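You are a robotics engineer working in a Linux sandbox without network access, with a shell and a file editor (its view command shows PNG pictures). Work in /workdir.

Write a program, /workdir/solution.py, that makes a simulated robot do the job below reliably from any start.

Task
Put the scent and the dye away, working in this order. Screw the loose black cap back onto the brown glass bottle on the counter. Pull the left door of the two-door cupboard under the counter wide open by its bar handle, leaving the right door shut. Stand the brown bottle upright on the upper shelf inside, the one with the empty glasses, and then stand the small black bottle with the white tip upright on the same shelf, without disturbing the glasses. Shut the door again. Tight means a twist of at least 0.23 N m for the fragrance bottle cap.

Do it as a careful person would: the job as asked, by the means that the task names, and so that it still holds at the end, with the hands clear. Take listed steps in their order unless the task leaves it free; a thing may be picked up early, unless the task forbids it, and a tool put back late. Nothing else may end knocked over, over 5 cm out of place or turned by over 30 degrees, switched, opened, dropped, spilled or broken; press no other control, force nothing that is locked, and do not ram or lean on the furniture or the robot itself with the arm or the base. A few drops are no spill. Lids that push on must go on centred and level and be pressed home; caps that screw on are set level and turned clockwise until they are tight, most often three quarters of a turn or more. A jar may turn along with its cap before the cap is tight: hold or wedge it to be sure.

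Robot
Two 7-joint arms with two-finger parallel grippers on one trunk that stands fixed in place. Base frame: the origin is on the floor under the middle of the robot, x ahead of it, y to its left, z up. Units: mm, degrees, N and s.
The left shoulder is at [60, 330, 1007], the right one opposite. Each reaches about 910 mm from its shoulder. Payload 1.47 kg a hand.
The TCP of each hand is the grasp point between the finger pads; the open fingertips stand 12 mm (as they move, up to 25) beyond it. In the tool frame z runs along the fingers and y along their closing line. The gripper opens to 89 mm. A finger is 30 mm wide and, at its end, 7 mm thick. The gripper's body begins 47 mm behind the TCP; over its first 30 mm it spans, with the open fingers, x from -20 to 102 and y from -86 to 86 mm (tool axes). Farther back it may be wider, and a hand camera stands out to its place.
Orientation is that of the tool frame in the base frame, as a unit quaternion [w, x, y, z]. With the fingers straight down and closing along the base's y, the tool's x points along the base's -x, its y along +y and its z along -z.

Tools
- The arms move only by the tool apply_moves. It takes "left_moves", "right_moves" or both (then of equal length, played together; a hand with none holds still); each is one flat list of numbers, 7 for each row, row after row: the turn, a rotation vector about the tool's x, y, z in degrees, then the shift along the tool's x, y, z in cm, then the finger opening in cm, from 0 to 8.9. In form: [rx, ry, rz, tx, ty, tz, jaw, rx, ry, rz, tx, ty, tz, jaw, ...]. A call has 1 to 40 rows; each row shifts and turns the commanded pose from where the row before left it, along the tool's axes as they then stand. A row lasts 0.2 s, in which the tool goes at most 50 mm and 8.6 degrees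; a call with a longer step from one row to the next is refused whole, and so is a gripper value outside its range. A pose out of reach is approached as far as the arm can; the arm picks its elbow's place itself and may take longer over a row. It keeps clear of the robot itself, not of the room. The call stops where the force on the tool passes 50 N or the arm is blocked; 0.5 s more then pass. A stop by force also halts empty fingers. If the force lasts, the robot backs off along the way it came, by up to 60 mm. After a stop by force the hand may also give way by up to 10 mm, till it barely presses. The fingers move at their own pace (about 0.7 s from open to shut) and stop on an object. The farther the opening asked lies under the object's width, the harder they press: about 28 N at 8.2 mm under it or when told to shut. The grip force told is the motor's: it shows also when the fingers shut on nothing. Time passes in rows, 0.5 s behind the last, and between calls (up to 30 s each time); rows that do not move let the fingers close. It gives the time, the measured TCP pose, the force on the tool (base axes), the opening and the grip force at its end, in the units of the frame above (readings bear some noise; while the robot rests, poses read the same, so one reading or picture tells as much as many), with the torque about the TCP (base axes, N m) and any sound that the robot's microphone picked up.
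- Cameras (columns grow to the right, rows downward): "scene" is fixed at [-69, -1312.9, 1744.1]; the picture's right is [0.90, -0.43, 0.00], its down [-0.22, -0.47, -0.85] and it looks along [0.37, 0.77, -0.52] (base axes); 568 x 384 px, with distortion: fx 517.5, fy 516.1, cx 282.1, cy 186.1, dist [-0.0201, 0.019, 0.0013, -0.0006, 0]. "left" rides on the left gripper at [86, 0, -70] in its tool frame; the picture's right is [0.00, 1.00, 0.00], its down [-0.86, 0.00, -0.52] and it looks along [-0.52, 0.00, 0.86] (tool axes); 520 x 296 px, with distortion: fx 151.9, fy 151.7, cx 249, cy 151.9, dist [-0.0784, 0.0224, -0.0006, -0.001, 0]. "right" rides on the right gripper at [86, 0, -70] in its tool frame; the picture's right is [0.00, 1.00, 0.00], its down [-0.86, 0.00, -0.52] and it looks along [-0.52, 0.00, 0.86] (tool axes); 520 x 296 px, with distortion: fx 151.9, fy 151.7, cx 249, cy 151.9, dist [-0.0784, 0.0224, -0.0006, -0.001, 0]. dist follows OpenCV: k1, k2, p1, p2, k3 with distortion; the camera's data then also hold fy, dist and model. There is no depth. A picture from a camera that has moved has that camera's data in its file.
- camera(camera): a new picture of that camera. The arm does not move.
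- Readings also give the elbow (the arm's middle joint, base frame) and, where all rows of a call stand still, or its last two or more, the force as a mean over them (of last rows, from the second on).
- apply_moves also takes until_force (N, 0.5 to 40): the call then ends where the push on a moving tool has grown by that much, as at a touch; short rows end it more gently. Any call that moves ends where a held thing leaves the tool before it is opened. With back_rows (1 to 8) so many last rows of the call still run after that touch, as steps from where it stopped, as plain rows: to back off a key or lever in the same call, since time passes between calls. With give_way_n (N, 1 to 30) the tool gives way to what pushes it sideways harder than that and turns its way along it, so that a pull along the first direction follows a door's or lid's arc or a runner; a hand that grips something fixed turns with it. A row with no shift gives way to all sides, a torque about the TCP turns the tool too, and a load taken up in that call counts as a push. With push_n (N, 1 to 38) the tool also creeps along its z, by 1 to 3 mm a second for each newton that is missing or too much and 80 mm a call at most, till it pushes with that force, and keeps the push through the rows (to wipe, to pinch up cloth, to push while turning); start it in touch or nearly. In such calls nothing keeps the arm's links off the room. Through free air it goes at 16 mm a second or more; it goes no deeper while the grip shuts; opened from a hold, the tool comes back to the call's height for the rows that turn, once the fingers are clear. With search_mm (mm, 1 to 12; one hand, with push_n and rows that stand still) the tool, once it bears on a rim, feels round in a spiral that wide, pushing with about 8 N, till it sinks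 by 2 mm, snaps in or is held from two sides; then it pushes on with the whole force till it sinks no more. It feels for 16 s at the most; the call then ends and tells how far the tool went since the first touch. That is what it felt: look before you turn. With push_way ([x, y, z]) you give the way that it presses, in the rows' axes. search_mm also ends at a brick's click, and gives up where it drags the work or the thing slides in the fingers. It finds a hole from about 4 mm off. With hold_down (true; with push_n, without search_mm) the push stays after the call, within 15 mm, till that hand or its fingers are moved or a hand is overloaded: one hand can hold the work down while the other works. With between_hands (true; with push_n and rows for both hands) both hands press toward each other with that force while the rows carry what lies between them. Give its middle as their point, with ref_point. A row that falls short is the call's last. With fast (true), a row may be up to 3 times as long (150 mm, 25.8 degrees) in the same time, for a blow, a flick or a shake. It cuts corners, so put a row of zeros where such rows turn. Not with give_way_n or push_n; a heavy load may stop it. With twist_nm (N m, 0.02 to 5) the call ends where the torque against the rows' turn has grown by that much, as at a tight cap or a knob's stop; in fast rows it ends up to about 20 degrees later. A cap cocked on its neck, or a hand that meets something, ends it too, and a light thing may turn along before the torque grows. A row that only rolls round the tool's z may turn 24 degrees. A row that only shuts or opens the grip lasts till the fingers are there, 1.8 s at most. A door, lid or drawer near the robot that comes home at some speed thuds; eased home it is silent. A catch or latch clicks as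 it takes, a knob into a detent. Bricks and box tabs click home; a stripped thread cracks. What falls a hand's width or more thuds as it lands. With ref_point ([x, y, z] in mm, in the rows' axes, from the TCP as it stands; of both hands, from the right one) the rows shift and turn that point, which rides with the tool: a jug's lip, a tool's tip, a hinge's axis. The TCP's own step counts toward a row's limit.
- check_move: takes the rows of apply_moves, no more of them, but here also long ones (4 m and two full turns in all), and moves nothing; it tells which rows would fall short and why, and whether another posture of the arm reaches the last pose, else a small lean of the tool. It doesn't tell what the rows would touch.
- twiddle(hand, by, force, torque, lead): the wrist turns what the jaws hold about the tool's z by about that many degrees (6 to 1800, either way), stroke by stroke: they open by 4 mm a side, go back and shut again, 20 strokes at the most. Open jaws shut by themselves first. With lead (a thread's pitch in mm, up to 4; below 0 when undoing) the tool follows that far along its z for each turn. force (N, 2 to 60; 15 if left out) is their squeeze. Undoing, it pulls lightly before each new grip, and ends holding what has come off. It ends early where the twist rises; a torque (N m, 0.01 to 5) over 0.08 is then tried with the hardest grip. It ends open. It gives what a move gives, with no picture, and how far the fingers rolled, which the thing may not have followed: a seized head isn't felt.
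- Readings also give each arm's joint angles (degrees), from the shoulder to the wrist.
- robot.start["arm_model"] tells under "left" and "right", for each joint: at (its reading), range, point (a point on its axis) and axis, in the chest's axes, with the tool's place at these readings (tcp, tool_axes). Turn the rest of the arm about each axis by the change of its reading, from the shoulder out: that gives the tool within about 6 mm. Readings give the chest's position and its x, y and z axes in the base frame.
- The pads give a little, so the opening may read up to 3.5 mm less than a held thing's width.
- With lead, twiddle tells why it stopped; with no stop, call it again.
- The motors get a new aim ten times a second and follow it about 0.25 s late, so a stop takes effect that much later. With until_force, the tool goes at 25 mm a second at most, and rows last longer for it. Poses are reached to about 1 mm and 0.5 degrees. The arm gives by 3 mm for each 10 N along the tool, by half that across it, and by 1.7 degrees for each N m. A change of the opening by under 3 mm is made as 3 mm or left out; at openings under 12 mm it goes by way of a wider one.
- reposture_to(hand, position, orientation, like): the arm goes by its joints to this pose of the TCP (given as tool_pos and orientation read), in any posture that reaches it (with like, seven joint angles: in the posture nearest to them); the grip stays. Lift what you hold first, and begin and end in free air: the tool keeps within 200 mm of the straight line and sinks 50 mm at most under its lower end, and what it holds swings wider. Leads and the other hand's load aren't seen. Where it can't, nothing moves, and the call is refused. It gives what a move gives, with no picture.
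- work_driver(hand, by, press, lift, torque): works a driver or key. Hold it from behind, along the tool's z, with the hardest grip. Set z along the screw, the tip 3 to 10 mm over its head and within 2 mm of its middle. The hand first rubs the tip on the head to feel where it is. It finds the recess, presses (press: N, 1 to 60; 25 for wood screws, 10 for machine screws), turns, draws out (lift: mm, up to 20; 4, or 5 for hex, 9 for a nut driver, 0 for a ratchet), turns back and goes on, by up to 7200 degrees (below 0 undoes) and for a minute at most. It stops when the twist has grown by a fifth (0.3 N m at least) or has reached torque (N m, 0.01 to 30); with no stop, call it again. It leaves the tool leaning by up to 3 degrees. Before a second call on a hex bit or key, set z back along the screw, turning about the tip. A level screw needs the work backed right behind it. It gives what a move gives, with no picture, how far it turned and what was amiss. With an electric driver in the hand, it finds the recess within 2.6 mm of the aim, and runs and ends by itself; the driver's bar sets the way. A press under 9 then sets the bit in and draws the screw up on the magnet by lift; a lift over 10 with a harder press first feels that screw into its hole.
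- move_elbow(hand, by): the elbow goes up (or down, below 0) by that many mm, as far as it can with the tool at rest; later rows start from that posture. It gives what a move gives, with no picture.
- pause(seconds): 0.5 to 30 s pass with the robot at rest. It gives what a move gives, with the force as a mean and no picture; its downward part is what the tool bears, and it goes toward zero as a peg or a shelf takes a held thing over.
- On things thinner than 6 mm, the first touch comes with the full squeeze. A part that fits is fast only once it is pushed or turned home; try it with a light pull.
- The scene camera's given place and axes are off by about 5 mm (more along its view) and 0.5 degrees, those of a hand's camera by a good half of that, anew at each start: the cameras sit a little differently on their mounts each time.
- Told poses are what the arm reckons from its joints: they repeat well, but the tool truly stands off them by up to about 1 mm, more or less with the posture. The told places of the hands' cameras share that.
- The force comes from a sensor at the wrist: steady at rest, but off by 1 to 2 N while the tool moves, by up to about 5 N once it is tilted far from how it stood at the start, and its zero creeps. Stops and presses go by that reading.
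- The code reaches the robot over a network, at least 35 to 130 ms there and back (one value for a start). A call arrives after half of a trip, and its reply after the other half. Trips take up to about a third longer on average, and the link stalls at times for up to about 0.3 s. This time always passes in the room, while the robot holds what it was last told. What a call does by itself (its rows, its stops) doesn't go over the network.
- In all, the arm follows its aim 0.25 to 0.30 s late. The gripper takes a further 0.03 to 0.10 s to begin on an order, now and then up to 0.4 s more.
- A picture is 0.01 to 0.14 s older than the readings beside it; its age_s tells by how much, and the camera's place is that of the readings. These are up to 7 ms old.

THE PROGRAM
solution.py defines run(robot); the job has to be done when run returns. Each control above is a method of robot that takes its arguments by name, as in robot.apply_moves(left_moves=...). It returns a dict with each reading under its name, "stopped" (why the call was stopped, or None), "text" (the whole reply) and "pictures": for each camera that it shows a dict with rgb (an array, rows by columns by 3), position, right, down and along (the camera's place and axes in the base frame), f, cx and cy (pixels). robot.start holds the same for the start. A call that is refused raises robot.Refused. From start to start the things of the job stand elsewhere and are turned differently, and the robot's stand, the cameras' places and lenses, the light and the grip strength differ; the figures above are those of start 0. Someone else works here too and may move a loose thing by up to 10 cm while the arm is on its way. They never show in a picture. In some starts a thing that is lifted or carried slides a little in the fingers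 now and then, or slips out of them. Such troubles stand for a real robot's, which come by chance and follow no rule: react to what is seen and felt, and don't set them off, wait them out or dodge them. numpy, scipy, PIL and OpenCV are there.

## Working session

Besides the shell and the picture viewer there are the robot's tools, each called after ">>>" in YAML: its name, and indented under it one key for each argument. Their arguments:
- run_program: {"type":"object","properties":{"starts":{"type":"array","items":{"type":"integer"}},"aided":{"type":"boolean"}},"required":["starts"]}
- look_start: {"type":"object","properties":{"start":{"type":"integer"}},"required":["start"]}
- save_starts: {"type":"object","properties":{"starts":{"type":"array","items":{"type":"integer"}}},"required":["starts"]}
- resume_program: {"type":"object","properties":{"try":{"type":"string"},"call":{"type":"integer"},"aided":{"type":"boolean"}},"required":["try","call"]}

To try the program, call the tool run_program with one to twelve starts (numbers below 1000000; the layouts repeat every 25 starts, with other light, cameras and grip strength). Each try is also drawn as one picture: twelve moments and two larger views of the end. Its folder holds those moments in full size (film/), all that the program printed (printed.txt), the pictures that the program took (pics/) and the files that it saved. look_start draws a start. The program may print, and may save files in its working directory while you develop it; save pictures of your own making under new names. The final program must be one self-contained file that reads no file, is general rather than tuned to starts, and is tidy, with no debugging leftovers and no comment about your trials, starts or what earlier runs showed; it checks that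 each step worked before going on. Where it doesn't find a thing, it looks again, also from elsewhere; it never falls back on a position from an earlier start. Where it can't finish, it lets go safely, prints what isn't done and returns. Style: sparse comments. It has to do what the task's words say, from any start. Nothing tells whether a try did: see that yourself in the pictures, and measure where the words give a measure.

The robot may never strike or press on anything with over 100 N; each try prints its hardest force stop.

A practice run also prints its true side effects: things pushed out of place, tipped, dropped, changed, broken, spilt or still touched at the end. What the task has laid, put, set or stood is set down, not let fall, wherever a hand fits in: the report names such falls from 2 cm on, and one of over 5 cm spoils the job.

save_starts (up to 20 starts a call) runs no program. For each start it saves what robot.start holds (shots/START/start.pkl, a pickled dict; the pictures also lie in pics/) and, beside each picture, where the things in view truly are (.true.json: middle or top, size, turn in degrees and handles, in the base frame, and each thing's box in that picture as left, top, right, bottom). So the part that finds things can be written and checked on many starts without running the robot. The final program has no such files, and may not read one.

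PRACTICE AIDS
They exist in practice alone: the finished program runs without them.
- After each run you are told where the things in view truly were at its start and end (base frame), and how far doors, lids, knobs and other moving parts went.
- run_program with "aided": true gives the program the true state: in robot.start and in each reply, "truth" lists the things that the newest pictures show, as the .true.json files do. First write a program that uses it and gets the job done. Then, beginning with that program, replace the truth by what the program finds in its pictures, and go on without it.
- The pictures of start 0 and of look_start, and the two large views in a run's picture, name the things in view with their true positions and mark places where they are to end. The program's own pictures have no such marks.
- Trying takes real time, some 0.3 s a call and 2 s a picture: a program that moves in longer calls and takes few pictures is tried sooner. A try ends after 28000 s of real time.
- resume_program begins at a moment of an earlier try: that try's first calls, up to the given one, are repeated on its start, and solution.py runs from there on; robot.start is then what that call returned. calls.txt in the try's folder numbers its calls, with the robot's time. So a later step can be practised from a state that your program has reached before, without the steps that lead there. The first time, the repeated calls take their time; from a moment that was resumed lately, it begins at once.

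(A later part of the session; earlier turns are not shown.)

```bash
cd /workdir; cat dev/src/a_model.py dev/src/b_plan.py
```

```text
"""Cap the scent bottle, open the cupboard, shelve scent and dye, shut the door (mm, degrees, N)."""
from collections import namedtuple

import cv2
import numpy as np
from scipy import ndimage, optimize
from scipy.sparse.csgraph import dijkstra
from scipy.spatial.transform import Rotation

HANDS = ('left', 'right')
UP = np.array([0., 0., 1.])

# Furniture measures. Cupboard frame: origin under the left door's hinge, u inward, v to the left.
TOP, SHELF, DECK = 910., 520., 740.
TOP_U, TOP_V, TOP_THICK = (-40., 588.), (-790., 510.), 40.
DOOR_WIDTH, DOOR_THICK = 385., 19.
BAR_U, BAR_V, RIGHT_BAR_V, BAR_Z = -38., -349., -422., (660., 832.)
DECK_X, DECK_Y = (-130., 161.), (-455., 455.)

# Radius and height of the things and of their parts, and the balls (height, radius) that stand for them when held.
SIZE = {'bottle': (23.5, 104.), 'dye': (14., 95.), 'cap': (14., 18.)}
BULK = {'bottle': [(23.5, 70), (14, 104)], 'dye': [(14, 63), (10, 92)], 'cap': [(14, 18)]}
BALLS = {'bottle': [(28, 25), (55, 25), (88, 17)], 'dye': [(18, 15), (40, 15), (62, 15), (84, 12)], 'cap': [(12, 9)]}

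# Arm hull as capsules: link, both ends from the shoulder with all joints at zero, radius.
HULL = [(0, (0, 0, -240), (0, 0, 0), 52), (0, (0, 50, 0), (0, 50, 0), 52),
        (1, (0, 80, 0), (0, 80, 125), 50), (1, (0, 40, 125), (0, 0, 125), 52), (1, (0, 0, 165), (0, 0, 200), 50),
        (2, (25, 20, 245), (52, 28, 293), 50), (2, (52, -15, 293), (52, -15, 293), 48),
        (3, (52, -62, 293), (-25, -60, 395), 46), (3, (-25, 0, 380), (-25, 0, 480), 47),
        (3, (-39, -40, 390), (-39, 5, 388), 47), (3, (-33, 0, 435), (-33, 0, 435), 47),
        (4, (-25, 0, 520), (-25, -55, 600), 42), (4, (-25, -52, 635), (-25, -52, 635), 41),
        (5, (-25, 0, 635), (-25, 32, 635), 42), (5, (-63, 22, 637), (-101, 0, 635), 44),
        (5, (-101, 0, 668), (-101, 0, 700), 42), (6, (-101, 0, 735), (-101, 0, 735), 44)]
PALM = [(0, y, -118, 37) for y in (-20, 20)] + [(0, y, -88, 32) for y in (-24, 0, 24)] + \
       [(x, y, -59, 13) for x in (-10, 10) for y in (-36, -12, 12, 36)] + \
       [(-42, y, z, 16) for y in (-8, 8) for z in (-113, -90)] + [(92, 0, -78, 19), (68, 0, -98, 10), (50, 0, -111, 10)]
ARM_MARGIN, PALM_MARGIN = 10., 3.
TIGHTEST_ELBOW, TIGHTEST_WRIST = 166., -84.  # folded farther, the arm shifts its posture by itself


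class Trouble(Exception):
    """A step did not work out."""


def rot_z(angle):
    a = np.radians(np.asarray(angle, float))
    c, s, o = np.cos(a), np.sin(a), np.zeros_like(a)
    return np.stack([c, -s, o, s, c, o, o, o, o + 1], -1).reshape(a.shape + (3, 3))


def aim(yaw, pitch, roll=0.):
    """Tool axes pointing along yaw, pitch below level; the camera is on top at roll 0."""
    c, s = np.cos(np.radians(pitch)), np.sin(np.radians(pitch))
    return rot_z(yaw) @ np.array([[s, 0, c], [0, -1, 0], [c, 0, -s]]) @ rot_z(roll)


def bearing(v):
    return np.degrees(np.arctan2(v[1], v[0]))


def turn_between(R0, R1):
    """Rotation vectors (base axes, radians) that take R0 to R1."""
    E = R1 @ np.swapaxes(R0, -1, -2)
    v = np.stack([E[..., 2, 1] - E[..., 1, 2], E[..., 0, 2] - E[..., 2, 0], E[..., 1, 0] - E[..., 0, 1]], -1) / 2
    s = np.linalg.norm(v, axis=-1, keepdims=True)
    return v * np.arctan2(s, (np.trace(E, axis1=-2, axis2=-1)[..., None] - 1) / 2) / np.maximum(s, 1e-12)


def between(a, b, n):
    """n poses from just after pose a up to pose b."""
    w = Rotation.from_matrix(b[1] @ a[1].T).as_rotvec()
    return [(a[0] + (b[0] - a[0]) * f, Rotation.from_rotvec(w * f).as_matrix() @ a[1]) for f in np.arange(1, n + 1) / n]


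def spaced(poses, step, turn):
    """Poses along the given ones, from after the first on, with steps no longer than given."""
    out = []
    for a, b in zip(poses, poses[1:]):
        out += between(a, b, int(span(a, b, step, turn)) + 1)
    return out


def span(a, b, step, turn):
    return max(np.linalg.norm(b[0] - a[0]) / step, np.degrees(Rotation.from_matrix(b[1] @ a[1].T).magnitude()) / turn)


def thinned(poses):
    """The poses after the first, without those that one row can skip."""
    out = poses[:1]
    for pose, after in zip(poses[1:], poses[2:]):
        if span(out[-1], after, 45, 7) >= 1:
            out.append(pose)
    return out[1:] + poses[-1:]


def tip_reach(jaw):
    """How far the fingertips stand beyond the TCP."""
    return np.sqrt(55. ** 2 - ((jaw - 18) / 2) ** 2) - 30


def finger_balls(jaw):
    tip, half = tip_reach(jaw), jaw / 2
    side = [(x, half + dy, tip - dz, 7) for x in (-8, 8) for dy, dz in ((3, 7), (4, 19), (6, 31))]
    side += [(0, half + 13, tip - 46, 13), (0, half + 28, tip - 62, 13), (0, half / 2 + 36, -74, 12)]
    return np.array(side + [(x, -y, z, r) for x, y, z, r in side])


def block(centre, yaw, half, z, radius=0., handle=False):
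    """An upright box with rounded sides. The fingers may touch a handle."""
    return centre[0], centre[1], np.cos(np.radians(yaw)), np.sin(np.radians(yaw)), *half, *z, radius, handle


def post(foot, radius, height, handle=False):
    return block(foot, 0, (0, 0), (foot[2], foot[2] + height), radius, handle)


def distance_to(X, blocks):
    x, y, z = np.ascontiguousarray(np.moveaxis(X, -1, 0), np.float32)
    best = np.full(x.shape, 1e8, np.float32)
    for cx, cy, c, s, hx, hy, z0, z1, radius, _ in np.array(blocks, np.float32):
        dx, dy = x - cx, y - cy
        a, b = np.maximum(np.abs(dx * c + dy * s) - hx, 0), np.maximum(np.abs(dy * c - dx * s) - hy, 0)
        flat = np.maximum(np.sqrt(a * a + b * b) - radius, 0)
        best = np.minimum(best, flat ** 2 + np.maximum(np.maximum(z0 - z, z - z1), 0) ** 2)
    return np.sqrt(best)


class Cupboard:
    """The counter with its cupboard, placed by the left door's hinge and its inward direction."""

    def __init__(self, x, y, yaw):
        self.hinge, self.yaw = np.array([x, y, 0.]), yaw

    def at(self, u, v, z, door=0.):
        return self.hinge + np.stack(np.broadcast_arrays(u, v, z), -1) @ rot_z(self.yaw - door).T

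    def local(self, p):
        return (p - self.hinge) @ rot_z(self.yaw)

    def bears(self, p, margin):
        u, v, _ = self.local(p)
        return TOP_U[0] + margin < u < TOP_U[1] - margin and TOP_V[0] + margin < v < TOP_V[1] - margin

    def box(self, u, v, z, door=0., handle=False):
        return block(self.at(np.mean(u), np.mean(v), 0, door), self.yaw - door,
                     (np.ptp(u) / 2, np.ptp(v) / 2), z, 0., handle)

    def door_blocks(self, door, touch=()):
        return [self.box((0, DOOR_THICK), (-DOOR_WIDTH, 0), (150, 868), door, 'door' in touch),
                self.box((BAR_U - 6, 0), (BAR_V - 6, BAR_V + 6), BAR_Z, door, 'bar' in touch)]

    def blocks(self):
        """All that stands fixed: furniture, glasses, walls and the robot's platform."""
        return [self.box(TOP_U, TOP_V, (TOP - TOP_THICK - 2, TOP)),
                self.box((DOOR_THICK, 590), (-20, 515), (0, 870)), self.box((-44, 20), (50, 515), (0, 830)),
                self.box((0, 590), (-785, -DOOR_WIDTH), (0, 870)),
                self.box((BAR_U - 6, 0), (RIGHT_BAR_V - 6, RIGHT_BAR_V + 6), BAR_Z),
                self.box((30, 590), (-400, 0), (0, SHELF)), self.box((20, 590), (-400, 0), (848, 870)),
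                self.box((215, 590), (-400, 0), (SHELF, SHELF + 100)),
                self.box((590, 900), (-2000, 900), (0, 2500)), self.box((-2000, 900), (515, 900), (0, 2500)),
                self.box((330, 590), TOP_V, (1230, 1650)), self.box((-2000, 900), (-2000, -1100), (0, 1050)),
                block((np.mean(DECK_X), 0), 0, (np.ptp(DECK_X) / 2, DECK_Y[1]), (665, DECK + 5), 8),
                post((0, 0, 0), 110, 700), post((-100, 0, DECK), 45, 1000)]

    def widest(self, gap):
        """How far the door opens before it comes within gap of the robot's platform."""
        for door in np.arange(0, 94.1, .25):
            edge = self.at(np.array([0, DOOR_THICK, BAR_U - 6]), np.array([-DOOR_WIDTH, -DOOR_WIDTH, BAR_V]), 0, door)
            if ((edge[:, 0] < DECK_X[1] + gap) & (np.abs(edge[:, 1]) < DECK_Y[1] + gap)).any():
                break
        return door


class Arm:
    """Batch kinematics (joints in radians) and hull of one arm."""

    def __init__(self, model, chest):
        P, A = np.array(model['point'], float), np.array(model['axis'], float)
        A /= np.linalg.norm(A, axis=1)[:, None]
        tcp, T = np.array(model['tcp'], float), np.array(model['tool_axes'], float).T
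        for i in range(7):
            R = Rotation.from_rotvec(-np.radians(model['at'][i]) * A[i]).as_matrix()
            P[i + 1:], A[i + 1:] = (P[i + 1:] - P[i]) @ R.T + P[i], A[i + 1:] @ R.T
            tcp, T = R @ (tcp - P[i]) + P[i], R @ T
        self.points, self.axes = np.vstack([P, tcp]) + chest, A
        self.tool = Rotation.from_matrix(T).as_matrix()
        self.skew = np.array([np.cross(np.eye(3), a) for a in A])
        self.low, self.high = np.radians(np.array(model['range']).T)
        self.high[3], self.low[5] = np.radians([TIGHTEST_ELBOW, TIGHTEST_WRIST])
        self.shoulder = self.points[0]
        self.hull = [[] for _ in range(7)]
        for link, a, b, r in HULL:
            for x in np.linspace(a, b, int(np.ceil(np.linalg.norm(np.subtract(a, b)) / r)) + 1):
                self.hull[link].append([*(x + self.shoulder - self.points[link]), r + ARM_MARGIN])

    def frames(self, q):
        q = np.atleast_2d(q)
        o, R = np.empty((len(q), 8, 3)), np.empty((len(q), 8, 3, 3))
        M, x = np.eye(3), self.shoulder
        for i, K in enumerate(self.skew):
            a = q[:, i, None, None]
            M = M @ (np.eye(3) + np.sin(a) * K + (1 - np.cos(a)) * (K @ K))
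            o[:, i], R[:, i] = x, M
            x = x + M @ (self.points[i + 1] - self.points[i])
        o[:, 7], R[:, 7] = x, M @ self.tool
        return o, R

    def poses(self, q):
        o, R = self.frames(q)
        return o[:, 7], R[:, 7]

    def jacobian(self, q):
        o, R = self.frames(q)
        w = np.einsum('nijk,ik->nij', R[:, :7], self.axes)
        return o[:, 7], R[:, 7], np.concatenate([np.cross(w, o[:, 7:] - o[:, :7]) / 300, w], 2)

    def solve(self, q, p, R, rounds, damping=1e-4):
        """Least joint motion to the poses, as the arm itself moves; gives joints and the miss in mm."""
        q = np.atleast_2d(q)
        for i in range(rounds + 1):
            x, M, J = self.jacobian(q)
            miss = np.concatenate([(p - x) / 300, turn_between(M, R)], 1)
            if i == rounds or np.abs(miss).max() < 2e-4:
                return q, np.linalg.norm(miss, axis=1) * 300
            d = (J @ np.linalg.solve(np.swapaxes(J, 1, 2) @ J + damping * np.eye(6), miss[..., None]))[..., 0]
            q = np.clip(q + d / np.maximum(1, np.abs(d).max(1, keepdims=True) / .6), self.low, self.high)

    def agility(self, q):
        J = self.jacobian(q)[2]
        return np.sqrt(np.abs(np.linalg.eigvalsh(np.swapaxes(J, 1, 2) @ J)[:, 0]))

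    def wound(self, q0, q1):
        """For all pairs of postures, whether the tool has to turn the long way round from one to the other."""
        turn, q = Rotation.identity(), np.vstack([q0, q1])
        for angles, axis in zip(q.T, self.axes):
            turn = turn * Rotation.from_rotvec(angles[:, None] * axis)
        first, second = np.split(turn.as_quat(), [len(q0)])
        return first @ second.T < 0

    def slack(self, q):
        return np.degrees(np.minimum(q - self.low, self.high - q).min(-1))


class Space:
    """One arm with its jaw opening and load among blocks and the other arm's balls."""

    def __init__(self, arm, jaw, blocks, other=None, load=None):
        self.arm, self.other, self.load = arm, other, load
        self.fixed, self.handles = [b for b in blocks if not b[-1]], [b for b in blocks if b[-1]]
        fingers = finger_balls(jaw)
        self.hand = np.vstack([np.array(PALM) + (0, 0, 0, PALM_MARGIN), fingers] + ([load.balls()] if load else []))
        self.parts = [np.array(h) for h in arm.hull] + [self.hand]
        self.link = np.concatenate([[i] * len(part) for i, part in enumerate(self.parts)])
        self.radius = np.concatenate([part[:, 3] for part in self.parts])
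        self.first_palm = len(self.link) - len(self.hand)
        self.first_finger = self.first_palm + len(PALM)

    def centres(self, q):
        o, R = self.arm.frames(q)
        return np.concatenate([o[:, i, None] + part[:, :3] @ np.swapaxes(R[:, i], 1, 2)
                               for i, part in enumerate(self.parts)], 1)

    def balls(self, q):
        return np.c_[self.centres(q)[0], self.radius]

    def outer_gaps(self, X, first):
        """Gaps of the balls from number first on, with centres X, to all that is not this arm."""
        d = distance_to(X, self.fixed)
        if self.handles:
            n = self.first_finger - first
            d[:, :n] = np.minimum(d[:, :n], distance_to(X[:, :n], self.handles))
        if self.other is not None:
            B = self.other.astype(np.float32)
            flat = X.reshape(-1, 3).astype(np.float32)
            near = ((flat > (B[:, :3] - B[:, 3:]).min(0) - 130) & (flat < (B[:, :3] + B[:, 3:]).max(0) + 130)).all(1)
            x = flat[near]
            square = (x * x).sum(1)[:, None] - 2 * x @ B[:, :3].T + (B[:, :3] ** 2).sum(1)
            apart = np.full(len(flat), 1e3, np.float32)
            apart[near] = (np.sqrt(np.abs(square)) - B[:, 3]).min(1)
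            d = np.minimum(d, apart.reshape(d.shape))
        return d - self.radius[first:]

    def hand_gap(self, p, R):
        return self.outer_gaps(p[:, None] + self.hand[:, :3] @ np.swapaxes(R, 1, 2), self.first_palm).min(1)

    def gaps(self, q):
        """Smallest gap of links, palm and fingers with load, for each posture."""
        X = self.centres(q)
        first = np.argmax(self.link == 1)
        d = self.outer_gaps(X[:, first:], first)
        out = np.minimum.reduceat(d, [0, self.first_palm - first, self.first_finger - first], 1)
        X = X.astype(np.float32)
        pairs = [(self.link == link, link - 3, ARM_MARGIN) for link in range(4, 8)]
        for a, below, spare in pairs + [(self.link >= 5, 0, -2 * ARM_MARGIN)]:
            b = self.link <= below
            A, B = X[:, a], X[:, b]
            square = (A * A).sum(2)[:, :, None] - 2 * A @ np.swapaxes(B, 1, 2) + (B * B).sum(2)[:, None]
            own = (np.sqrt(np.abs(square)) - self.radius[a, None] - self.radius[b]).min((1, 2))
            out[:, 0] = np.minimum(out[:, 0], own + spare)
        return out


class Load:
    """A held thing: its foot and up direction in the tool's axes, now and as gripped, and the camera's error on it."""

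    def __init__(self, name, foot, up):
        self.name, self.foot, self.up = name, foot, up
        self.gripped, self.seen_off = (foot, up), None

    def balls(self):
        return np.array([[*(self.foot + self.up * z), r] for z, r in BALLS[self.name]])

    def lean(self, R):
        return np.degrees(np.arccos(np.clip((R @ self.up)[..., 2], -1, 1)))

    def levelled(self, R, share=1.):
        """The tool's axes R, turned to hold the thing upright."""
        axis = np.cross(R @ self.up, UP)
        axis *= (share * np.radians(self.lean(R)) / np.maximum(np.linalg.norm(axis, axis=-1), 1e-9))[..., None]
        return Rotation.from_rotvec(axis).as_matrix() @ R

    def slid(self, slips):
        """Feet and up directions after slips: the top goes down, toward the hand and across, and tilts with that."""
        down, back, across, tilt = slips.T[..., None]
        foot, up = self.gripped
        toward, angle = np.cross((0, 1, 0), up), np.radians(back + tilt)
        ups = np.cos(angle) * up + np.sin(angle) * toward
        return foot + (80 - down) * up + back * toward + across * (0, 1, 0) - 80 * ups, ups


RNG = np.random.default_rng(1)
SEED_RANGE = np.radians([[-110, -60, -110, 30, -170, -80, -160], [110, 90, 110, 160, 170, 140, 160]])
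JOINT_WEIGHT, WINDING = np.array([1.5, 1.5, 1.2, 1.2, .8, .8, .5]), 4.
HOVER, CARRY, ARCHES = TOP + 165, 24., (0, TOP + 220, TOP + 450)


def hardship(arm, q, gaps):
    """Penalty terms per posture for nearness to things, to joint limits and to singularities."""
    room = np.c_[gaps[:, 0] / 6, gaps / (25, 15, 12), arm.slack(q) / 12, arm.agility(q) / .05]
    return np.exp(-room) * (3, 1.5, 1, 1, 1, 2)


def drive(spaces, P, R, q):
    """Take each posture along its tool path; gives the numbers, joints and hardship of those that stay clear."""
    arm = spaces[0].arm
    rows, Q, worst = np.arange(len(q)), q[:, None], np.zeros((len(q), 6))
    for t, space in enumerate(spaces):
        q, miss = arm.solve(Q[:, -1], P[rows, t], R[rows, t], 5)
        gaps = space.gaps(q)
        ok = (miss < 1) & (arm.slack(q) > 3) & (np.abs(q - Q[:, -1]).max(1) < .7) & (gaps.min(1) > 0)
        worst = np.maximum(worst, hardship(arm, q, gaps))
        rows, Q, worst = rows[ok], np.concatenate([Q, q[:, None]], 1)[ok], worst[ok]
        if not len(rows):
            break
    return rows, Q[:, 1:], worst.sum(1)


def stacked(paths):
    return np.array([[p for p, _ in path] for path in paths]), np.array([[R for _, R in path] for path in paths])


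def leads(p0, R0, p1, R1, height):
    """Tool paths from the poses p0, R0 to p1, R1 that arch toward the height and are steep at the lower end."""
    f, p0, p1 = np.linspace(0, 1, 19)[1:, None], p0[:, None], p1[:, None]
    share = f + f * (1 - f) * np.clip((p0 - p1)[..., 2:] / 300, -1, 1) * (height > 0)
    share = share * share * (3 - 2 * share)
    arch = 3 * f * (1 - f) * ((1 - f) * np.maximum(height - p0[..., 2:], 0) + f * np.maximum(height - p1[..., 2:], 0))
    turns = Rotation.from_matrix(R1 @ np.swapaxes(R0, 1, 2)).as_rotvec()[:, None] * share
    return (p0 + (p1 - p0) * np.where(UP, f * f * (3 - 2 * f), share) + arch * UP,
            Rotation.from_rotvec(turns.reshape(-1, 3)).as_matrix().reshape(len(p1), -1, 3, 3) @ R0[:, None])


def onward_cost(spaces, paths, q, travel):
    """For each posture, the hardship of lifting off, going to its path and along it, if no other posture is needed."""
    (p0, R0), (P, R) = travel.arm.poses(q), stacked(paths)
    X, M = leads(p0 + CARRY * UP, R0, P[:, 0], R[:, 0], ARCHES[1])
    rows, _, costs = drive([travel] * X.shape[1] + spaces, np.hstack([X, P]), np.hstack([M, R]), q)
    cost = np.full(len(q), np.inf)
    cost[rows] = costs
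    return cost


def options(spaces, paths, extra, near, travel, tries=2400, keep=240):
    """Rank ways to run one of the tool paths (lists of poses, one space for each pose) from the posture near.

    Gives (cost, path number, joints along it, tool poses that lead there or None), cheapest first."""
    arm = spaces[0].arm
    P, R = stacked(paths)
    extra = np.broadcast_to(extra, len(paths))
    alive = np.flatnonzero(np.linalg.norm(P - 247 * R[..., 2] - arm.shoulder, axis=2).max(1) < 725)
    for t, space in enumerate(spaces):
        if len(alive):
            alive = alive[space.hand_gap(P[alive, t], R[alive, t]) > 0]
    if not len(alive):
        return []
    found = []

    def effort(q):
        return .15 * np.linalg.norm((q - near) * JOINT_WEIGHT, axis=-1)

    def add(q, which, surcharge, lead):
        rows, Q, cost = drive(spaces, P[which], R[which], q)
        found.extend((c + effort(way[0]) + extra[which[i]] + surcharge[i], which[i], way, lead(i))
                     for c, i, way in zip(cost, rows, Q))

    for _ in range(3):
        which = np.resize(RNG.permutation(alive), min(tries, 60 * len(alive)))
        q, miss = arm.solve(RNG.uniform(*SEED_RANGE, (len(which), 7)), P[which, 0], R[which, 0], 18, 1e-3)
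        ok = (miss < 3) & (arm.slack(q) > 3)
        if not ok.any():
            break
        q, which, gaps = q[ok], which[ok], spaces[0].gaps(q[ok])
        detour = 3 + WINDING * arm.wound([near], q)[0] if travel.load else np.ones(len(q))
        guess = hardship(arm, q, gaps).sum(1) + effort(q) + detour + extra[which] + RNG.uniform(0, .7, len(q))
        order = [i for i in np.argsort(guess) if gaps[i].min() > 0]
        for first in range(0, len(order), keep):
            part = order[first:first + keep]
            add(q[part], which[part], detour[part], lambda i: None)
            if len(found) > keep // 3:
                break
        if not 0 < len(found) < keep // 10:
            break

    promise = extra + 20 + RNG.uniform(0, .5, len(paths))
    for cost, i, _, _ in found:
        promise[i] = min(promise[i], cost)
    which = alive[np.argsort(promise[alive])[:keep // 2]]
    for number, height in enumerate(ARCHES):
        X, M = leads(*arm.poses(near), P[which, 0], R[which, 0], height)
        rows, Q, cost = drive([travel] * X.shape[1], X, M, np.tile(near, (len(which), 1)))
        if len(rows):
            surcharge = .3 * cost + number * (.7 if travel.load else .1)
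            add(Q[:, -1], which[rows], surcharge, lambda i: list(zip(X[rows[i]], M[rows[i]])))
            which = np.delete(which, rows[cost < 1.5])
        if not len(which):
            break
    return sorted(found, key=lambda option: option[0])


def rehearse(space, q, poses):
    """The joints with which the arm runs along the poses from the posture q, or None if it would not stay clear."""
    arm, path = space.arm, [q]
    for p, R in spaced([[part[0] for part in arm.poses(q)]] + list(poses), 20, 6):
        q, miss = arm.solve(path[-1], p, R, 4)
        if miss[0] > 2:
            return None
        path.append(q[0])
    gaps = space.gaps(np.array(path))
    return path if (gaps > np.minimum(gaps[0] - 2, 0)).all() else None


def runs_clear(plan, q):
    """Whether the links keep their room when the arm runs the plan's path in fine steps from the posture q."""
    for t in range(1, len(plan.path)):
        for p, R in between(plan.path[t - 1], plan.path[t], 4):
            q, miss = plan.travel.arm.solve(q, p, R, 5)
            if miss[0] > 1 or all(space.gaps(q)[0, 0] < -3 for space in plan.spaces[t - 1:t + 1]):
                return False
    return True


def line(q0, q1, step=.05):
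    return np.linspace(q0, q1, int(np.linalg.norm((q1 - q0) * JOINT_WEIGHT) / step) + 2)


def route(space, q0, q1, lean=28.):
    """A clear joint path from q0 to q1 that keeps a load upright, or None (two random trees, then short cuts)."""
    arm, load = space.arm, space.load
    ends = np.array([q0, q1])
    end_gaps = space.gaps(ends)
    if load:
        lean = max(lean, load.lean(arm.poses(ends)[1]).max() + 3)

    def apart(a, b):
        return np.linalg.norm((a[:, None] - b) * JOINT_WEIGHT, axis=2)

    def clear(q):
        need = np.minimum(wanted, (np.minimum(end_gaps, wanted) - 2 + 40 * apart(q, ends)[..., None]).min(1))
        ok = (space.gaps(q) > need).all(1) & (arm.slack(q) > min(2, arm.slack(ends).min() - .5))
        return ok & (load.lean(arm.poses(q)[1]) < lean) if load else ok

    def aims(own, others):
        highest = np.argsort(RNG.normal(0, 20, len(own)) - np.minimum(arm.poses(own)[0][:, 2], HOVER))[:8]
        q = np.vstack([RNG.choice(nodes, count) for nodes, count in ((own, 12), (own[highest], 16), (others, 12))])
        q += RNG.normal(0, .5, q.shape) * RNG.uniform(.2, 1.3, (len(q), 1))
        p, R = arm.poses(q)
        return arm.solve(q, p, load.levelled(R), 4, 1e-2)[0] if load else q

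    def grown(tree, goals):
        nearest = apart(goals, tree[0]).argmin(1)
        way = goals - tree[0][nearest]
        way *= .06 / np.maximum(np.linalg.norm(way * JOINT_WEIGHT, axis=1, keepdims=True), .36)
        steps = tree[0][nearest, None] + way[:, None] * np.arange(1, 7)[:, None]
        free = np.cumprod(clear(steps.reshape(-1, 7)).reshape(-1, 6), 1).sum(1)
        return np.vstack([tree[0], steps[free > 1, free[free > 1] - 1]]), np.r_[tree[1], nearest[free > 1]]

    def branch(tree, i):
        return [tree[0][i]] + (branch(tree, tree[1][i]) if i else [])

    def shortened(path):
        for _ in range(60):
            i, j = np.sort(RNG.choice(len(path), 2, replace=False))
            cut = line(path[i], path[j])
            if len(cut) < j - i and clear(cut).all():
                path = np.vstack([path[:i], cut, path[j + 1:]])
        return path

    for wanted, rounds in ((22, 14), (10, 30)):
        trees, tried = [(ends[:1], [0]), (ends[1:], [0])], set()
        for _ in range(rounds):
            distance = apart(trees[0][0], trees[1][0])
            pairs = [(i, distance[i].argmin()) for i in np.argsort(distance.min(1))]
            for i, j in [pair for pair in pairs if pair not in tried][:3]:
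                tried.add((i, j))
                if clear(line(trees[0][0][i], trees[1][0][j])).all():
                    stops = branch(trees[0], i)[::-1] + branch(trees[1], j)
                    return shortened(np.vstack([q0] + [line(a, b)[1:] for a, b in zip(stops, stops[1:])]))
            trees = [grown(tree, aims(tree[0], other[0])) for tree, other in (trees, trees[::-1])]
    return None
```

```bash
cd /workdir; cat dev/src/c_body.py dev/src/d_sight.py
```

```text
class Body:
    """The robot's two arms: readings, moves and pictures."""

    def __init__(self, robot):
        self.robot, self.now = robot, robot.start
        chest = np.array(self.now['chest position'], float)
        self.arms = {hand: Arm(self.now['arm_model'][hand], chest) for hand in HANDS}
        self.jaw = {hand: min(self.width(hand), 89.) for hand in HANDS}

    def call(self, tool, **arguments):
        try:
            self.now = getattr(self.robot, tool)(**arguments)
        except self.robot.Refused as refusal:
            raise Trouble(f'{tool} was refused ({refusal})')
        if 'blocked' in (self.now['stopped'] or ''):
            raise Trouble(f"an arm met something ({self.now['stopped']})")
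        return self.now['stopped']

    def pose(self, hand):
        w, x, y, z = self.now[hand + '_orientation']
        return np.array(self.now[hand + '_tool_pos'], float), Rotation.from_quat([x, y, z, w]).as_matrix()

    def joints(self, hand):
        return np.radians(self.now[hand + '_joint angles'])

    def force(self, hand):
        return np.array(self.now[hand + '_force'], float)

    def torque(self, hand):
        return np.array(self.now[hand + '_wrist_torque'], float)

    def width(self, hand):
        return self.now[hand + '_gripper_width']

    def reached(self, hand, place, within=5.):
        return np.linalg.norm(self.pose(hand)[0] - place) < within

    def rows(self, hand, rows, **feel):
        """Play rows of turn (degrees) and shift (mm) in the tool's axes; gives why it stopped, if it did."""
        rows = np.array(rows, float)
        rows = np.c_[rows[:, :3], rows[:, 3:] / 10, np.full(len(rows), self.jaw[hand] / 10)]
        for first in range(0, len(rows), 40):
            if self.call('apply_moves', **{hand + '_moves': rows[first:first + 40].ravel().tolist()}, **feel):
                break
        return self.now['stopped']

    def move(self, hand, poses, step=30., turn=7., aimed=None, **feel):
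        """Go along the poses; aimed is the pose last asked for, where a force holds the tool off it."""
        way = [aimed or self.pose(hand)]
        way += spaced(way + list(poses), step, turn)
        return self.rows(hand, [[*Rotation.from_matrix(R0.T @ R1).as_rotvec(degrees=True), *(R0.T @ (p1 - p0))]
                                for (p0, R0), (p1, R1) in zip(way, way[1:])], **feel)

    def shift(self, hand, by, step=30., **feel):
        p, R = self.pose(hand)
        return self.move(hand, [(p + by, R)], step, **feel)

    def grip(self, hand, jaw):
        self.jaw[hand] = float(np.clip(jaw, 0, 89))
        self.rows(hand, np.zeros((1, 6)))
        return self.width(hand)

    def rest(self, seconds=.5):
        self.call('pause', seconds=seconds)

    def follow(self, hand, path, space):
        """Run along a joint path, by rows where the posture stays near, else by the joints; False if it strays."""
        arm = self.arms[hand]
        P, R = arm.poses(path)
        needed = np.minimum(space.gaps(path), 20) - 6
        at = 0
        while at < len(path) - 1 or np.abs(self.joints(hand) - path[-1]).max() > np.radians(4):
            q, ahead = self.joints(hand), []
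            for i in range(at + 1, len(path))[:16]:
                q, miss = arm.solve(q, P[i], R[i], 3)
                if miss[0] > 1 or np.abs(q - path[i]).max() > np.radians(9) or arm.agility(q)[0] < .04:
                    break
                ahead.append(q[0])
            clear = (space.gaps(np.array(ahead)) > needed[at + 1:][:len(ahead)]).all(1) if ahead else []
            count = np.argmin(np.r_[clear, 0])
            if count > 2 or 0 < count == len(path) - 1 - at:
                stopped = self.move(hand, zip(P[at + 1:at + 1 + count], R[at + 1:]), 45, 8)
                at += count
            else:
                last = at == len(path) - 1
                near = np.abs(path[at + 1:] - self.joints(hand)).max(1) < np.radians(13)
                at = min(at + max(np.argmin(np.r_[near, 0]), 1), len(path) - 1)
                x, y, z, w = Rotation.from_matrix(R[at]).as_quat()
                try:
                    stopped = self.call('reposture_to', hand=hand, position=P[at].tolist(), orientation=[w, x, y, z],
                                        like=np.degrees(path[at]).tolist())
                except Trouble:
                    return False
                if last and not stopped:
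                    break
            if stopped:
                raise Trouble(f'the {hand} arm was stopped ({stopped})')
            if np.abs(self.joints(hand) - path[at]).max() > np.radians(20) or not self.reached(hand, P[at], 15):
                return False
        return True


# Looks of the things from the foot up: height, radius, and how the part below counts as dark low, dark high, white.
PROFILE = {'bottle': [(0, 22, 0, 0, 0), (9, 23, 1, 0, 0), (50, 23, .25, 0, 0), (62, 23, .3, 1, 0), (80, 10, .3, 1, 0),
                      (94, 10, 0, .7, 0), (95, 13, 0, 0, 0), (106, 13, 0, 0, 0)],
           'dye': [(0, 13.5, 0, 0, 0), (17, 14, 1, 0, 0), (43, 14, .06, .06, 0), (63, 14, 0, 1, 0), (64, 11, 0, 1, 0),
                   (82, 10, 0, 0, 1), (95, 2, 0, 0, 1)],
           'cap': [(0, 14, 0, 0, 0), (17, 14, 1, 1, 0)]}
SHAPE = {'open bottle': [(0, 22.5), (66, 23.3), (81, 10.8), (100, 10.8), (100.1, 9)],
         'bottle': [(0, 22.5), (66, 23.3), (81, 10.8), (87, 10.8), (87.1, 14), (105, 13.9)],
         'dye': [(0, 13.3), (60.5, 13.8), (63, 11.1), (77.5, 11), (89, 3.7), (96, 2.5)],
         'cap': [(0, 14), (18, 14)]}
CHANCE_FIT = {'bottle': .15, 'dye': .22, 'cap': .47}
CLEAR_OUTLINE, SURE_OUTLINE = .22, .31
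DEEPEST = 390.  # no hand reaches farther in over the counter
CIRCLE = rot_z(np.arange(0, 360, 15))[:, :, 0]


def ramp(x, zero, one):
    return np.clip((x - zero) / (one - zero), 0, 1)


def peak_of(score):
    """Row and column of the highest value, to a fraction of a cell."""
    at = np.array(np.unravel_index(np.argmax(score), score.shape))
    fine = at.astype(float)
    for axis, step in enumerate(np.eye(score.ndim, dtype=int)):
        if 0 < at[axis] < score.shape[axis] - 1:
            a, b, c = (score[tuple(at + k * step)] for k in (-1, 0, 1))
            fine[axis] += (c - a) / (2 * (2 * b - a - c) + 1e-9)
    return fine


def outline(shape, feet, ups, eye):
    """Both ends of short strokes along the rims and sides of a round thing at each pose, and which the eye sees."""
    z, r = np.array(SHAPE[shape], np.float32).T
    high = ((eye - feet) * ups).sum(1, keepdims=True)
    out = eye - feet - high * ups
    far = np.linalg.norm(out, axis=1, keepdims=True) + 1e-3
    axes = np.stack([out / far, np.cross(ups, out / far), ups], 1).astype(np.float32)
    turn = np.linspace(0, 2 * np.pi, 25)
    lines = [(radius * np.cos(turn), radius * np.sin(turn), height + 0 * far) for height, radius in zip(z, r)]
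    for z0, z1, r0, r1 in zip(z, z[1:], r, r[1:]):
        f = np.linspace(0, 1, int((z1 - z0) / 5) + 1)
        cos = (r0 + (r1 - r0) / (z1 - z0) * (high - z0)) / far
        cos[np.abs(cos) >= 1] = np.nan
        radius = r0 + f * (r1 - r0)
        lines += [(radius * cos, radius * side * np.sqrt(1 - cos ** 2), z0 + f * (z1 - z0)) for side in (-1, 1)]
    lines = [np.stack(np.broadcast_arrays(*line), -1).astype(np.float32) for line in lines]
    a, b = (np.concatenate([line[:, part] for line in lines], 1) for part in (slice(-1), slice(1, None)))
    seen, a, b = np.isfinite(a[..., 0]), np.nan_to_num(a), np.nan_to_num(b)
    way = np.c_[far, 0 * far, high][:, None].astype(np.float32) - (a + b) / 2
    way /= np.linalg.norm(way, axis=2, keepdims=True)
    for step in (2, 6, 15, 30, 55):
        x = (a + b) / 2 + step * way
        seen &= np.hypot(x[..., 0], x[..., 1]) > np.interp(x[..., 2], z, r, 0, 0) - .35
    return feet[:, None] + a @ axes, feet[:, None] + b @ axes, seen


class View:
    """A picture with its camera; `free` marks the pixels that the robot (given as balls) leaves free."""

    def __init__(self, data, balls):
        self.rgb = np.asarray(data['rgb'], np.float32)
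        self.at = np.array(data['position'], float)
        self.axes = np.array([data['right'], data['down'], data['along']], float)
        self.lens = np.array([[data['f'], 0, data['cx']], [0, data.get('fy', data['f']), data['cy']], [0, 0, 1.]])
        self.warp = np.array(data.get('dist', np.zeros(5)), float)
        self.size = self.rgb.shape[1::-1]
        w, h = self.size[0] // 2, self.size[1] // 2
        self.sight = self.rays(np.stack(np.meshgrid(np.arange(w), np.arange(h)), -1) * 2 + .5).astype(np.float32)
        free = np.ones((h, w), np.uint8)
        for *centre, r in balls:
            to = np.array(centre) - self.at
            r += 2.5 + .008 * np.linalg.norm(to)
            if to @ to > (r + 25) ** 2:
                free[self.sight @ to.astype(np.float32) > np.sqrt(to @ to - r * r)] = 0
        self.free = self.enlarged(cv2.morphologyEx(free, cv2.MORPH_OPEN, np.ones((5, 5), np.uint8)))

    def enlarged(self, half):
        return cv2.resize(half.astype(np.float32), self.size, interpolation=cv2.INTER_NEAREST)

    def rays(self, pixels):
        flat = cv2.undistortPointsIter(np.reshape(pixels, (-1, 1, 2)).astype(float), self.lens, self.warp, None, None,
                                       (3, 20, 1e-6))[:, 0]
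        way = np.c_[flat, np.ones(len(flat))] @ self.axes
        return (way / np.linalg.norm(way, axis=1)[:, None]).reshape(np.shape(pixels)[:-1] + (3,))

    def on_plane(self, rays, z):
        return self.at + rays * ((z - self.at[2]) / np.minimum(rays[..., 2:], -1e-3))

    def project(self, X):
        c = (X - self.at) @ self.axes.T
        x, y = (np.clip(c[..., i] / np.maximum(c[..., 2], 1e-3), -2.6, 2.6) for i in (0, 1))
        k1, k2, p1, p2, k3 = self.warp
        r = x * x + y * y
        g = np.maximum(1 + r * (k1 + r * (k2 + r * k3)), .7)
        bent = np.stack([x * g + 2 * p1 * x * y + p2 * (r + 2 * x * x),
                         y * g + 2 * p2 * x * y + p1 * (r + 2 * y * y)], -1)
        return bent * self.lens.diagonal()[:2] + self.lens[:2, 2]

    def sample(self, image, X):
        """The image's values at the points X (rows by columns by 3); zero outside the picture."""
        return cv2.remap(image, self.project(X).astype(np.float32), None, cv2.INTER_LINEAR)

    def brightness(self):
        return np.log(self.rgb.mean(2) + 10)

    def warmth(self):
        """About 1 on wood and 0 on grey or white, whatever the colour of the light."""
        red, _, blue = np.moveaxis(cv2.GaussianBlur(self.rgb, (0, 0), .8), 2, 0)
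        lit = (self.free > 0) & (red > np.percentile(red, 40)) & (red < 250)
        warm = red - blue * np.percentile(red[lit] / (blue[lit] + 1), 12)
        return warm / max(np.percentile(warm[lit], 92), 8)

    def region(self, cupboard, z, u, v):
        """Free pixels that look at a level rectangle of the cupboard's frame."""
        p = cupboard.local(self.on_plane(self.sight, z))[..., :2]
        return self.free * self.enlarged(((p > (u[0], v[0])) & (p < (u[1], v[1]))).all(2)) > 0

    def shades(self, ground):
        """How brown, how black, how much darker and how white each pixel is, against the ground pixels' colour."""
        ratio = self.rgb / np.maximum(np.median(self.rgb[ground], 0), 1)
        percent = np.where(ground, np.clip(ratio[..., 1], 1, 2.5) * 100, 100).astype(np.uint8)
        glare = cv2.medianBlur(percent, 31) / np.float32(100)
        red, green, blue = np.moveaxis(ratio, 2, 0) / glare
        reddish = ramp((red - green) / (red + green + .15), .06, .2)
        brown = ramp(green, .7, .4) * (.25 + .75 * reddish)
        white = ramp(blue / (red + .01), 1.02, 1.12) * ramp(green, .5, .7)
        return brown, ramp(green, .66, .4) * (1 - reddish), ramp(green, .8, .45), white

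    def drawn(self, name, foot):
        """The thing's picture in four layers (dark low, dark high, white, all) and the corner of this cut-out."""
        rings = self.project(np.array([foot + z * UP + r * CIRCLE for z, r, *_ in PROFILE[name]]))
        corner = np.floor(rings.min((0, 1))).astype(int) - 8
        w, h = np.minimum(np.ceil(rings.max((0, 1))).astype(int) + 9 - corner, 400)
        layers = np.zeros((3 * h, 3 * w, 4), np.float32)
        for a, b, (_, _, *shade) in zip(rings, rings[1:], PROFILE[name][1:]):
            outline = cv2.convexHull(np.round((np.vstack([a, b]) - corner) * 3 + 1).astype(np.int32))
            cv2.fillConvexPoly(layers, outline, (*shade, 1))
        return cv2.split(cv2.resize(layers, (w, h), interpolation=cv2.INTER_AREA)), corner

    def hiding(self, name, foot):
        """The pixels that a thing takes up."""
        layers, corner = self.drawn(name, foot)
        return cv2.dilate(cv2.warpAffine(layers[3], np.c_[np.eye(2), corner], self.size), np.ones((3, 3))) > .2

    def beside(self, things, margin):
        """The free pixels that lie clear of the things."""
        taken = sum((self.hiding(name, foot) for name, foot in things.items() if self.shows(foot)), 0 * self.free)
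        return self.free * (cv2.dilate(taken, np.ones((margin, margin))) == 0)

    def match(self, name, foot, dark, dim, white, free):
        """Fit a thing that stands about at foot to the shades; gives how well it fits (0 to 1) and its foot."""
        middle = SIZE[name][1] * .4 * UP
        for spread in (1., .3, .1):
            if np.linalg.norm(foot + middle - self.at) < 60 or not self.shows(foot + middle):
                return 0., foot
            (low, high, tip, inside), corner = self.drawn(name, foot)
            rim = int(np.clip(np.sqrt(inside.sum()) / 6, 4 if name == 'cap' else 3, 6))
            light = tip + cv2.dilate(inside, cv2.getStructuringElement(cv2.MORPH_ELLIPSE, (2 * rim + 1,) * 2)) - inside
            play = int(spread * max(inside.shape) / 2) + 2

            def mean(image, part):
                cut = cv2.warpAffine(image, np.c_[np.eye(2), play - corner], np.add(part.shape[::-1], 2 * play))
                return cv2.matchTemplate(cut, part / (part.sum() + 1e-3), cv2.TM_CCORR)

            parts = [(dark, low), (dark, high), (white, tip)]
            weights = [min(part.sum() / inside.sum(), .15) for _, part in parts]
            score = 1.
            for (shade, part), weight in zip(parts, np.divide(weights, sum(weights))):
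                if weight:
                    score *= (np.abs(mean(shade * free, part)) / np.maximum(mean(free, part), .8)) ** weight
            score -= mean(dim * free, light) + np.maximum(.75 - mean(free, light), 0)
            pixel = self.project(foot + middle) + peak_of(score)[::-1] - play
            foot = self.on_plane(self.rays(pixel), foot[2] + middle[2]) - middle
        return float(score.max()), foot

    def edges(self, blur):
        """The direction of the brightness slope as a doubled angle, about 1 long on a clear edge."""
        light = np.log(cv2.GaussianBlur(self.rgb, (0, 0), blur) + 25)
        dx, dy = (cv2.Sobel(light, -1, *order) / 8 for order in ((1, 0), (0, 1)))
        field = np.stack([(dx * dx - dy * dy).sum(2), (2 * dx * dy).sum(2)], -1)
        return field / (np.linalg.norm(field, axis=2, keepdims=True) + (.1 / blur) ** 2)

    def fit_outline(self, shape, poses, low, high, count):
        """The numbers between low and high for which poses (feet, ups) lays an outline best on edges; and how well."""
        x = RNG.uniform(low, high, (count, len(low)))
        spread = .6 * np.subtract(high, low) / count ** (1 / 3)
        for blur, keep in ((2.2, 60), (1.5, 30), (1., 15), (.7, 10), (.7, 0)):
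            a, b, seen = outline(shape, *poses(x), self.at)
            edge = self.sample(self.edges(blur), (a + b) / 2)
            dx, dy = np.moveaxis(self.project(b) - self.project(a), -1, 0)
            length = np.hypot(dx, dy) + 1e-6
            along = (((dy * dy - dx * dx) * edge[..., 0] - 2 * dx * dy * edge[..., 1]) / length * seen).sum(1)
            whole = (length * seen).sum(1) + 1e-3
            order = np.argsort(-along / whole ** .3)
            best, share = x[order[0]], along[order[0]] / whole[order[0]]
            x = x[order[:keep]]
            x = np.vstack([x, np.clip(RNG.normal(np.repeat(x, 10, 0), spread), low, high)])
            spread *= .6
        return best, share

    def find_upright(self, shape, foot, play):
        """How far off the foot a thing is seen to stand, within play, and how clearly."""
        return self.fit_outline(shape, lambda x: (foot + x, UP + 0 * x), -np.array(play), play, 700)

    def find_lying(self, name, shape, place, play):
        """The middle and the up direction of a thing that lies within play of the place, and how clearly it is seen."""
        radius, height = SIZE[name]

        def poses(x):
            ups = rot_z(x[:, 2])[..., 0]
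            return place + x * (1, 1, 0) + radius * UP - height / 2 * ups, ups

        best, share = self.fit_outline(shape, poses, (-play, -play, -200), (play, play, 200), 2500)
        (foot,), (up,) = poses(best[None])
        return foot + height / 2 * up, up, share

    def find_lie(self, name, shape, place, cupboard, others):
        """The middle and the up direction of a thing that has come down near the place among the others, or None."""
        radius, height = SIZE[name]
        ground = self.region(cupboard, TOP, TOP_U, TOP_V)
        lies = []
        for foot in self.blobs(self.shades(ground)[name != 'bottle'] * self.beside(others, 7), ground, radius):
            if np.linalg.norm((foot - place)[:2]) < 250:
                off, share = self.find_upright(shape, foot, (height / 2, height / 2, 1))
                lies += [(foot + off + height / 2 * UP, UP, share), self.find_lying(name, shape, foot, height / 3)]
        lies = [lie for lie in lies if lie[2] > CHANCE_FIT[name] / 2 + CLEAR_OUTLINE
                and all(np.linalg.norm((lie[0] - foot)[:2]) > 24 for foot in others.values())]
        if not lies:
            return None
        return max(lies, key=lambda lie: lie[2] - np.linalg.norm((lie[0] - place)[:2]) / 1000)[:2]

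    def shows_hollow(self, foot):
        """Whether a cap that is seen at a slant has its open end up: its top is even, its hollow is not."""
        top = foot + self.find_upright('cap', foot, (9, 9, 1))[0] + SIZE['cap'][1] * UP
        face = self.sample(self.brightness(), top + np.arange(2, 11, 2)[:, None, None] * CIRCLE)
        return np.ptp(np.percentile(face, (5, 95))) > .62

    def blobs(self, dark, ground, height):
        """The places on the counter under the largest dark patches, which are taken to lie at that height."""
        _, _, stats, centres = cv2.connectedComponentsWithStats(((dark > .5) & ground).astype(np.uint8))
        return [self.on_plane(self.rays(centres[i]), TOP + height) - height * UP
                for i in 1 + np.argsort(-stats[1:, 4])[:12] if stats[i, 4] > 4]

    def shows(self, points):
        pixels = self.project(points)
        return bool((pixels > 0).all() and (pixels < self.size).all())

    def tells_apart(self, foot, other):
        """Whether the other place, if any, is clearly off the line of sight to the foot."""
        sight = foot - self.at
        return other is None or np.linalg.norm(np.cross(foot - other, sight)) > 14 * np.linalg.norm(sight)

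    def sightings(self, names, cupboard, expected=()):
        """For each of the things, the places on the counter where this view shows it, as (fit, foot)."""
        ground = self.region(cupboard, TOP, TOP_U, TOP_V)
        if ground.sum() < 1500:
            return {name: [] for name in names}
        brown, black, dim, white = self.shades(ground)
        found, free = {}, self.free
        for name in (name for name in PROFILE if name in names):
            dark = brown if name == 'bottle' else black
            fits, guesses = [], self.blobs(dark * free, ground, SIZE[name][1] * .35)
            for foot in guesses + ([expected[name]] if name in expected else []):
                fit, foot = self.match(name, foot, dark, dim if name == 'cap' else (dim + dark) / 2, white, free)
                fit += .17 * (name in expected and np.linalg.norm(foot - expected[name]) < 25)
                if fit > CHANCE_FIT[name] and cupboard.bears(foot, 0) and cupboard.local(foot)[0] < DEEPEST:
                    fits.append((fit, foot))
            found[name] = sorted(fits, key=lambda f: -f[0])
            if fits and found[name][0][0] > CHANCE_FIT[name] + .14:
                free = free * ~self.hiding(name, found[name][0][1])
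        return found


def find_cupboard(views):
    """Lay the counter top over the wood seen in the views, then fit its edges; None if it is not there."""
    warmth = [view.warmth() for view in views]
    cells = np.arange(-1800, 1801, 15.)
    grid = np.stack([*np.meshgrid(cells, cells, indexing='ij'), np.full((len(cells),) * 2, TOP - 5)], -1)
    seen = [view.sample(view.free, grid) for view in views]
    wood = sum((ramp(view.sample(warm, grid), .35, .7) - .5) * free for view, warm, free in zip(views, warmth, seen))
    wood = wood / np.maximum(sum(seen), 1)
    box = np.array([np.ptp(TOP_V), np.ptp(TOP_U)]) // 30 * 2 + 1
    best = (0,)
    for yaw in range(-88, 89, 2):
        turned = cv2.warpAffine(wood, cv2.getRotationMatrix2D(((len(cells) - 1) / 2,) * 2, -yaw, 1), wood.shape)
        inner, outer = (cv2.boxFilter(turned, -1, tuple(map(int, size)), normalize=False, borderType=0)
                        for size in (box, box + 12))
        score = np.where(cells[:, None] > 0, 2 * inner - outer, 0)
        i, j = np.unravel_index(np.argmax(score), score.shape)
        best = max(best, (score[i, j], yaw, cells[i], cells[j]))
    if best[0] < .12 * box.prod():
        return None
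    pose = np.array([*(rot_z(best[1]) @ (best[2] - np.mean(TOP_U), best[3] - np.mean(TOP_V), 0))[:2], best[1]])
    for play in (130, 60, 45):
        points, outward, trust = map(np.concatenate, zip(*(
            counter_edge(view, warm, Cupboard(*pose), play) for view, warm in zip(views, warmth))))
        if len(points) < 15:
            return None
        edge = np.where(outward > 0, (TOP_U[1], TOP_V[1], 0), (TOP_U[0], TOP_V[0], 0))

        def misses(x):
            return np.r_[((Cupboard(*x).local(points) - edge) * outward).sum(1) * trust, (x - pose) / 200]

        pose = optimize.least_squares(misses, pose, loss='soft_l1' if play > 100 else 'cauchy', x_scale=(1, 1, .1)).x
    return Cupboard(*pose)


def counter_edge(view, warmth, cupboard, play):
    """Points where the wood ends, with the outward way (cupboard frame) of their side and the trust in them."""
    found = []
    across = np.linspace(-play, play, 101)
    for axis, side in ((0, 0), (1, 0), (1, 1), (0, 1)):
        limits, out = (TOP_U, TOP_V), np.eye(3)[axis] * (2 * side - 1)
        first, last = limits[1 - axis]
        along = np.arange(first + 20, 170 if axis and side else last - 40, 12 if axis else 20)
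        faces = side == 0 and cupboard.local(view.at)[axis] < limits[axis][0]
        P = np.outer(along, np.eye(3)[1 - axis]) + np.eye(3)[axis] * limits[axis][side] + UP * (TOP - TOP_THICK * faces)
        X = cupboard.at(*np.moveaxis(P[:, None] + across[:, None] * out, -1, 0))
        level = view.sample(warmth, X)
        if side:  # the walls shade the wood beside them
            light = view.sample(view.rgb[..., 0], X) + 1
            level *= np.median(light[:, :20], 1, keepdims=True) / light
        for x, w, free in zip(X, level, view.sample(view.free, X).min(1)):
            inner, outer = np.median(w[:20]), np.median(w[-20:])
            if free > .99 and inner - outer > .3:
                point = x[np.argmax(np.cumsum(w - (inner + outer) / 2))] + (x[1] - x[0]) / 2
                way = point - view.at
                slant = abs(way[2]) / np.hypot(way[2], way @ rot_z(cupboard.yaw) @ out)
                found.append((point, out, slant / (2 + .007 * np.linalg.norm(way))))
    return [np.reshape([f[i] for f in found], shape) for i, shape in enumerate(((-1, 3), (-1, 3), (-1,)))]


def find_things(views, cupboard, names):
    """The feet of those things on the counter that the views agree on."""
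    sightings = [view.sightings(names, cupboard) for view in views]
    things = {}
    for name in names:
        best = .08
        for _, foot in (sighting for seen in sightings for sighting in seen[name]):
            support, feet = 0., []
            for view, seen in zip(views, sightings):
                play = max(45, .045 * np.linalg.norm(foot - view.at))
                near = [(fit, other) for fit, other in seen[name] if np.linalg.norm(other - foot) < play]
                if near:
                    support += near[0][0] - CHANCE_FIT[name]
                    feet.append((near[0][1], near[0][0] / np.linalg.norm(foot - view.at) ** 2))
                elif view.sample(view.free, foot + 10 * UP + 25 * CIRCLE[None]).min() > .5:
                    support -= .12
            if support > best:
                best, things[name] = support, np.average([f for f, _ in feet], 0, [w for _, w in feet])
    return things


def find_clutter(views, cupboard, things):
    """Blocks for all else on the counter: the space through which no view sees bare wood."""
    u, v, levels = np.arange(0, 540, 10.), np.arange(-760, 470, 10.), (8, 35, 65, 100, 160)
    bare, taken = np.zeros((2, len(levels) - 1, len(u), len(v)), bool)
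    for view in views:
        ground = view.region(cupboard, TOP, TOP_U, TOP_V)
        if ground.sum() < 1500:
            continue
        light = cv2.GaussianBlur(view.rgb[..., 0], (0, 0), .8) + 1
        tint = view.warmth() / light
        around = cv2.medianBlur(np.where(ground, light - 1, np.median(light[ground])).astype(np.uint8), 61)
        odd = (tint < .72 * np.median(tint[ground])) | (light < .8 * around)
        free = view.beside(things, 11)
        for i, z in enumerate(levels[:-1]):
            X = cupboard.at(u[:, None], v, TOP + z)
            bare[i] |= view.sample(view.free * ~odd, X) > .9
            taken[i] |= view.sample(free * odd, X) > .5
    solid = taken & ~bare
    footprints = cv2.morphologyEx(solid[0].astype(np.uint8), cv2.MORPH_OPEN, np.ones((3, 3)))
    count, labels = cv2.connectedComponents(footprints)
    blocks = []
    for cells in (labels == k for k in range(1, count)):
        i, j = np.nonzero(cells)
        centre, size, yaw = cv2.minAreaRect(np.c_[u[i], v[j]].astype(np.float32))
        top = levels[np.argmin([(level & cells).sum() > .15 * len(i) for level in solid] + [False])]
        blocks.append(block(cupboard.at(*centre, 0), cupboard.yaw + yaw, np.array(size) / 2, (TOP, TOP + top), 15))
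    return blocks


def upright_lines(view, feet, z, offsets):
    """Brightness beside upright lines, by line, piece of height and offset across the view; and which pieces show."""
    to = feet[:, :2] - view.at[:2]
    across = np.c_[to[:, 1], -to[:, 0], np.zeros(len(to))] / np.linalg.norm(to, axis=1)[:, None]
    X = feet[:, None] + np.array(offsets)[:, None] * across[:, None]
    X = (X[:, None] + np.linspace(*z, 24)[:, None, None] * UP).reshape(len(feet), -1, 3)
    light, free = (view.sample(image, X).reshape(len(feet), 4, 6, -1) for image in (view.brightness(), view.free))
    return light.mean(2), free.min((2, 3)) > .9


def bar_fit(view, feet):
    """How clearly both sides of an upright bar handle show at each of the feet."""
    light, shown = upright_lines(view, feet, (BAR_Z[0] + 6, BAR_Z[1] - 6), (-7.6, -4.4, 4.4, 7.6))
    sides = (np.minimum(np.abs(light[..., 1::2] - light[..., ::2]), .4) * shown[..., None]).sum(1)
    return np.sqrt(sides.prod(1)) / np.maximum(shown.sum(1), 2)


def find_handles(view, cupboard):
    """The cupboard moved sideways till both bars and the gap between the shut doors lie as seen, or None."""
    shifts = np.arange(-80, 80, .5)
    bars = [bar_fit(view, cupboard.at(BAR_U, v + shifts, 0)) for v in (BAR_V, RIGHT_BAR_V)]
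    light, shown = upright_lines(view, cupboard.at(0, shifts - DOOR_WIDTH, 0), (560, 850), (-4, 0, 4))
    crack = (np.clip(light[..., ::2].min(2) - light[..., 1], 0, .3) * shown).sum(1) / np.maximum(shown.sum(1), 2)
    score = 2 * ndimage.gaussian_filter1d(bars, 3).min(0) + ndimage.gaussian_filter1d(crack, 3) / 2
    if score.max() < .12:
        return None
    return Cupboard(*cupboard.at(0, shifts[np.argmax(score)], 0)[:2], cupboard.yaw)
```

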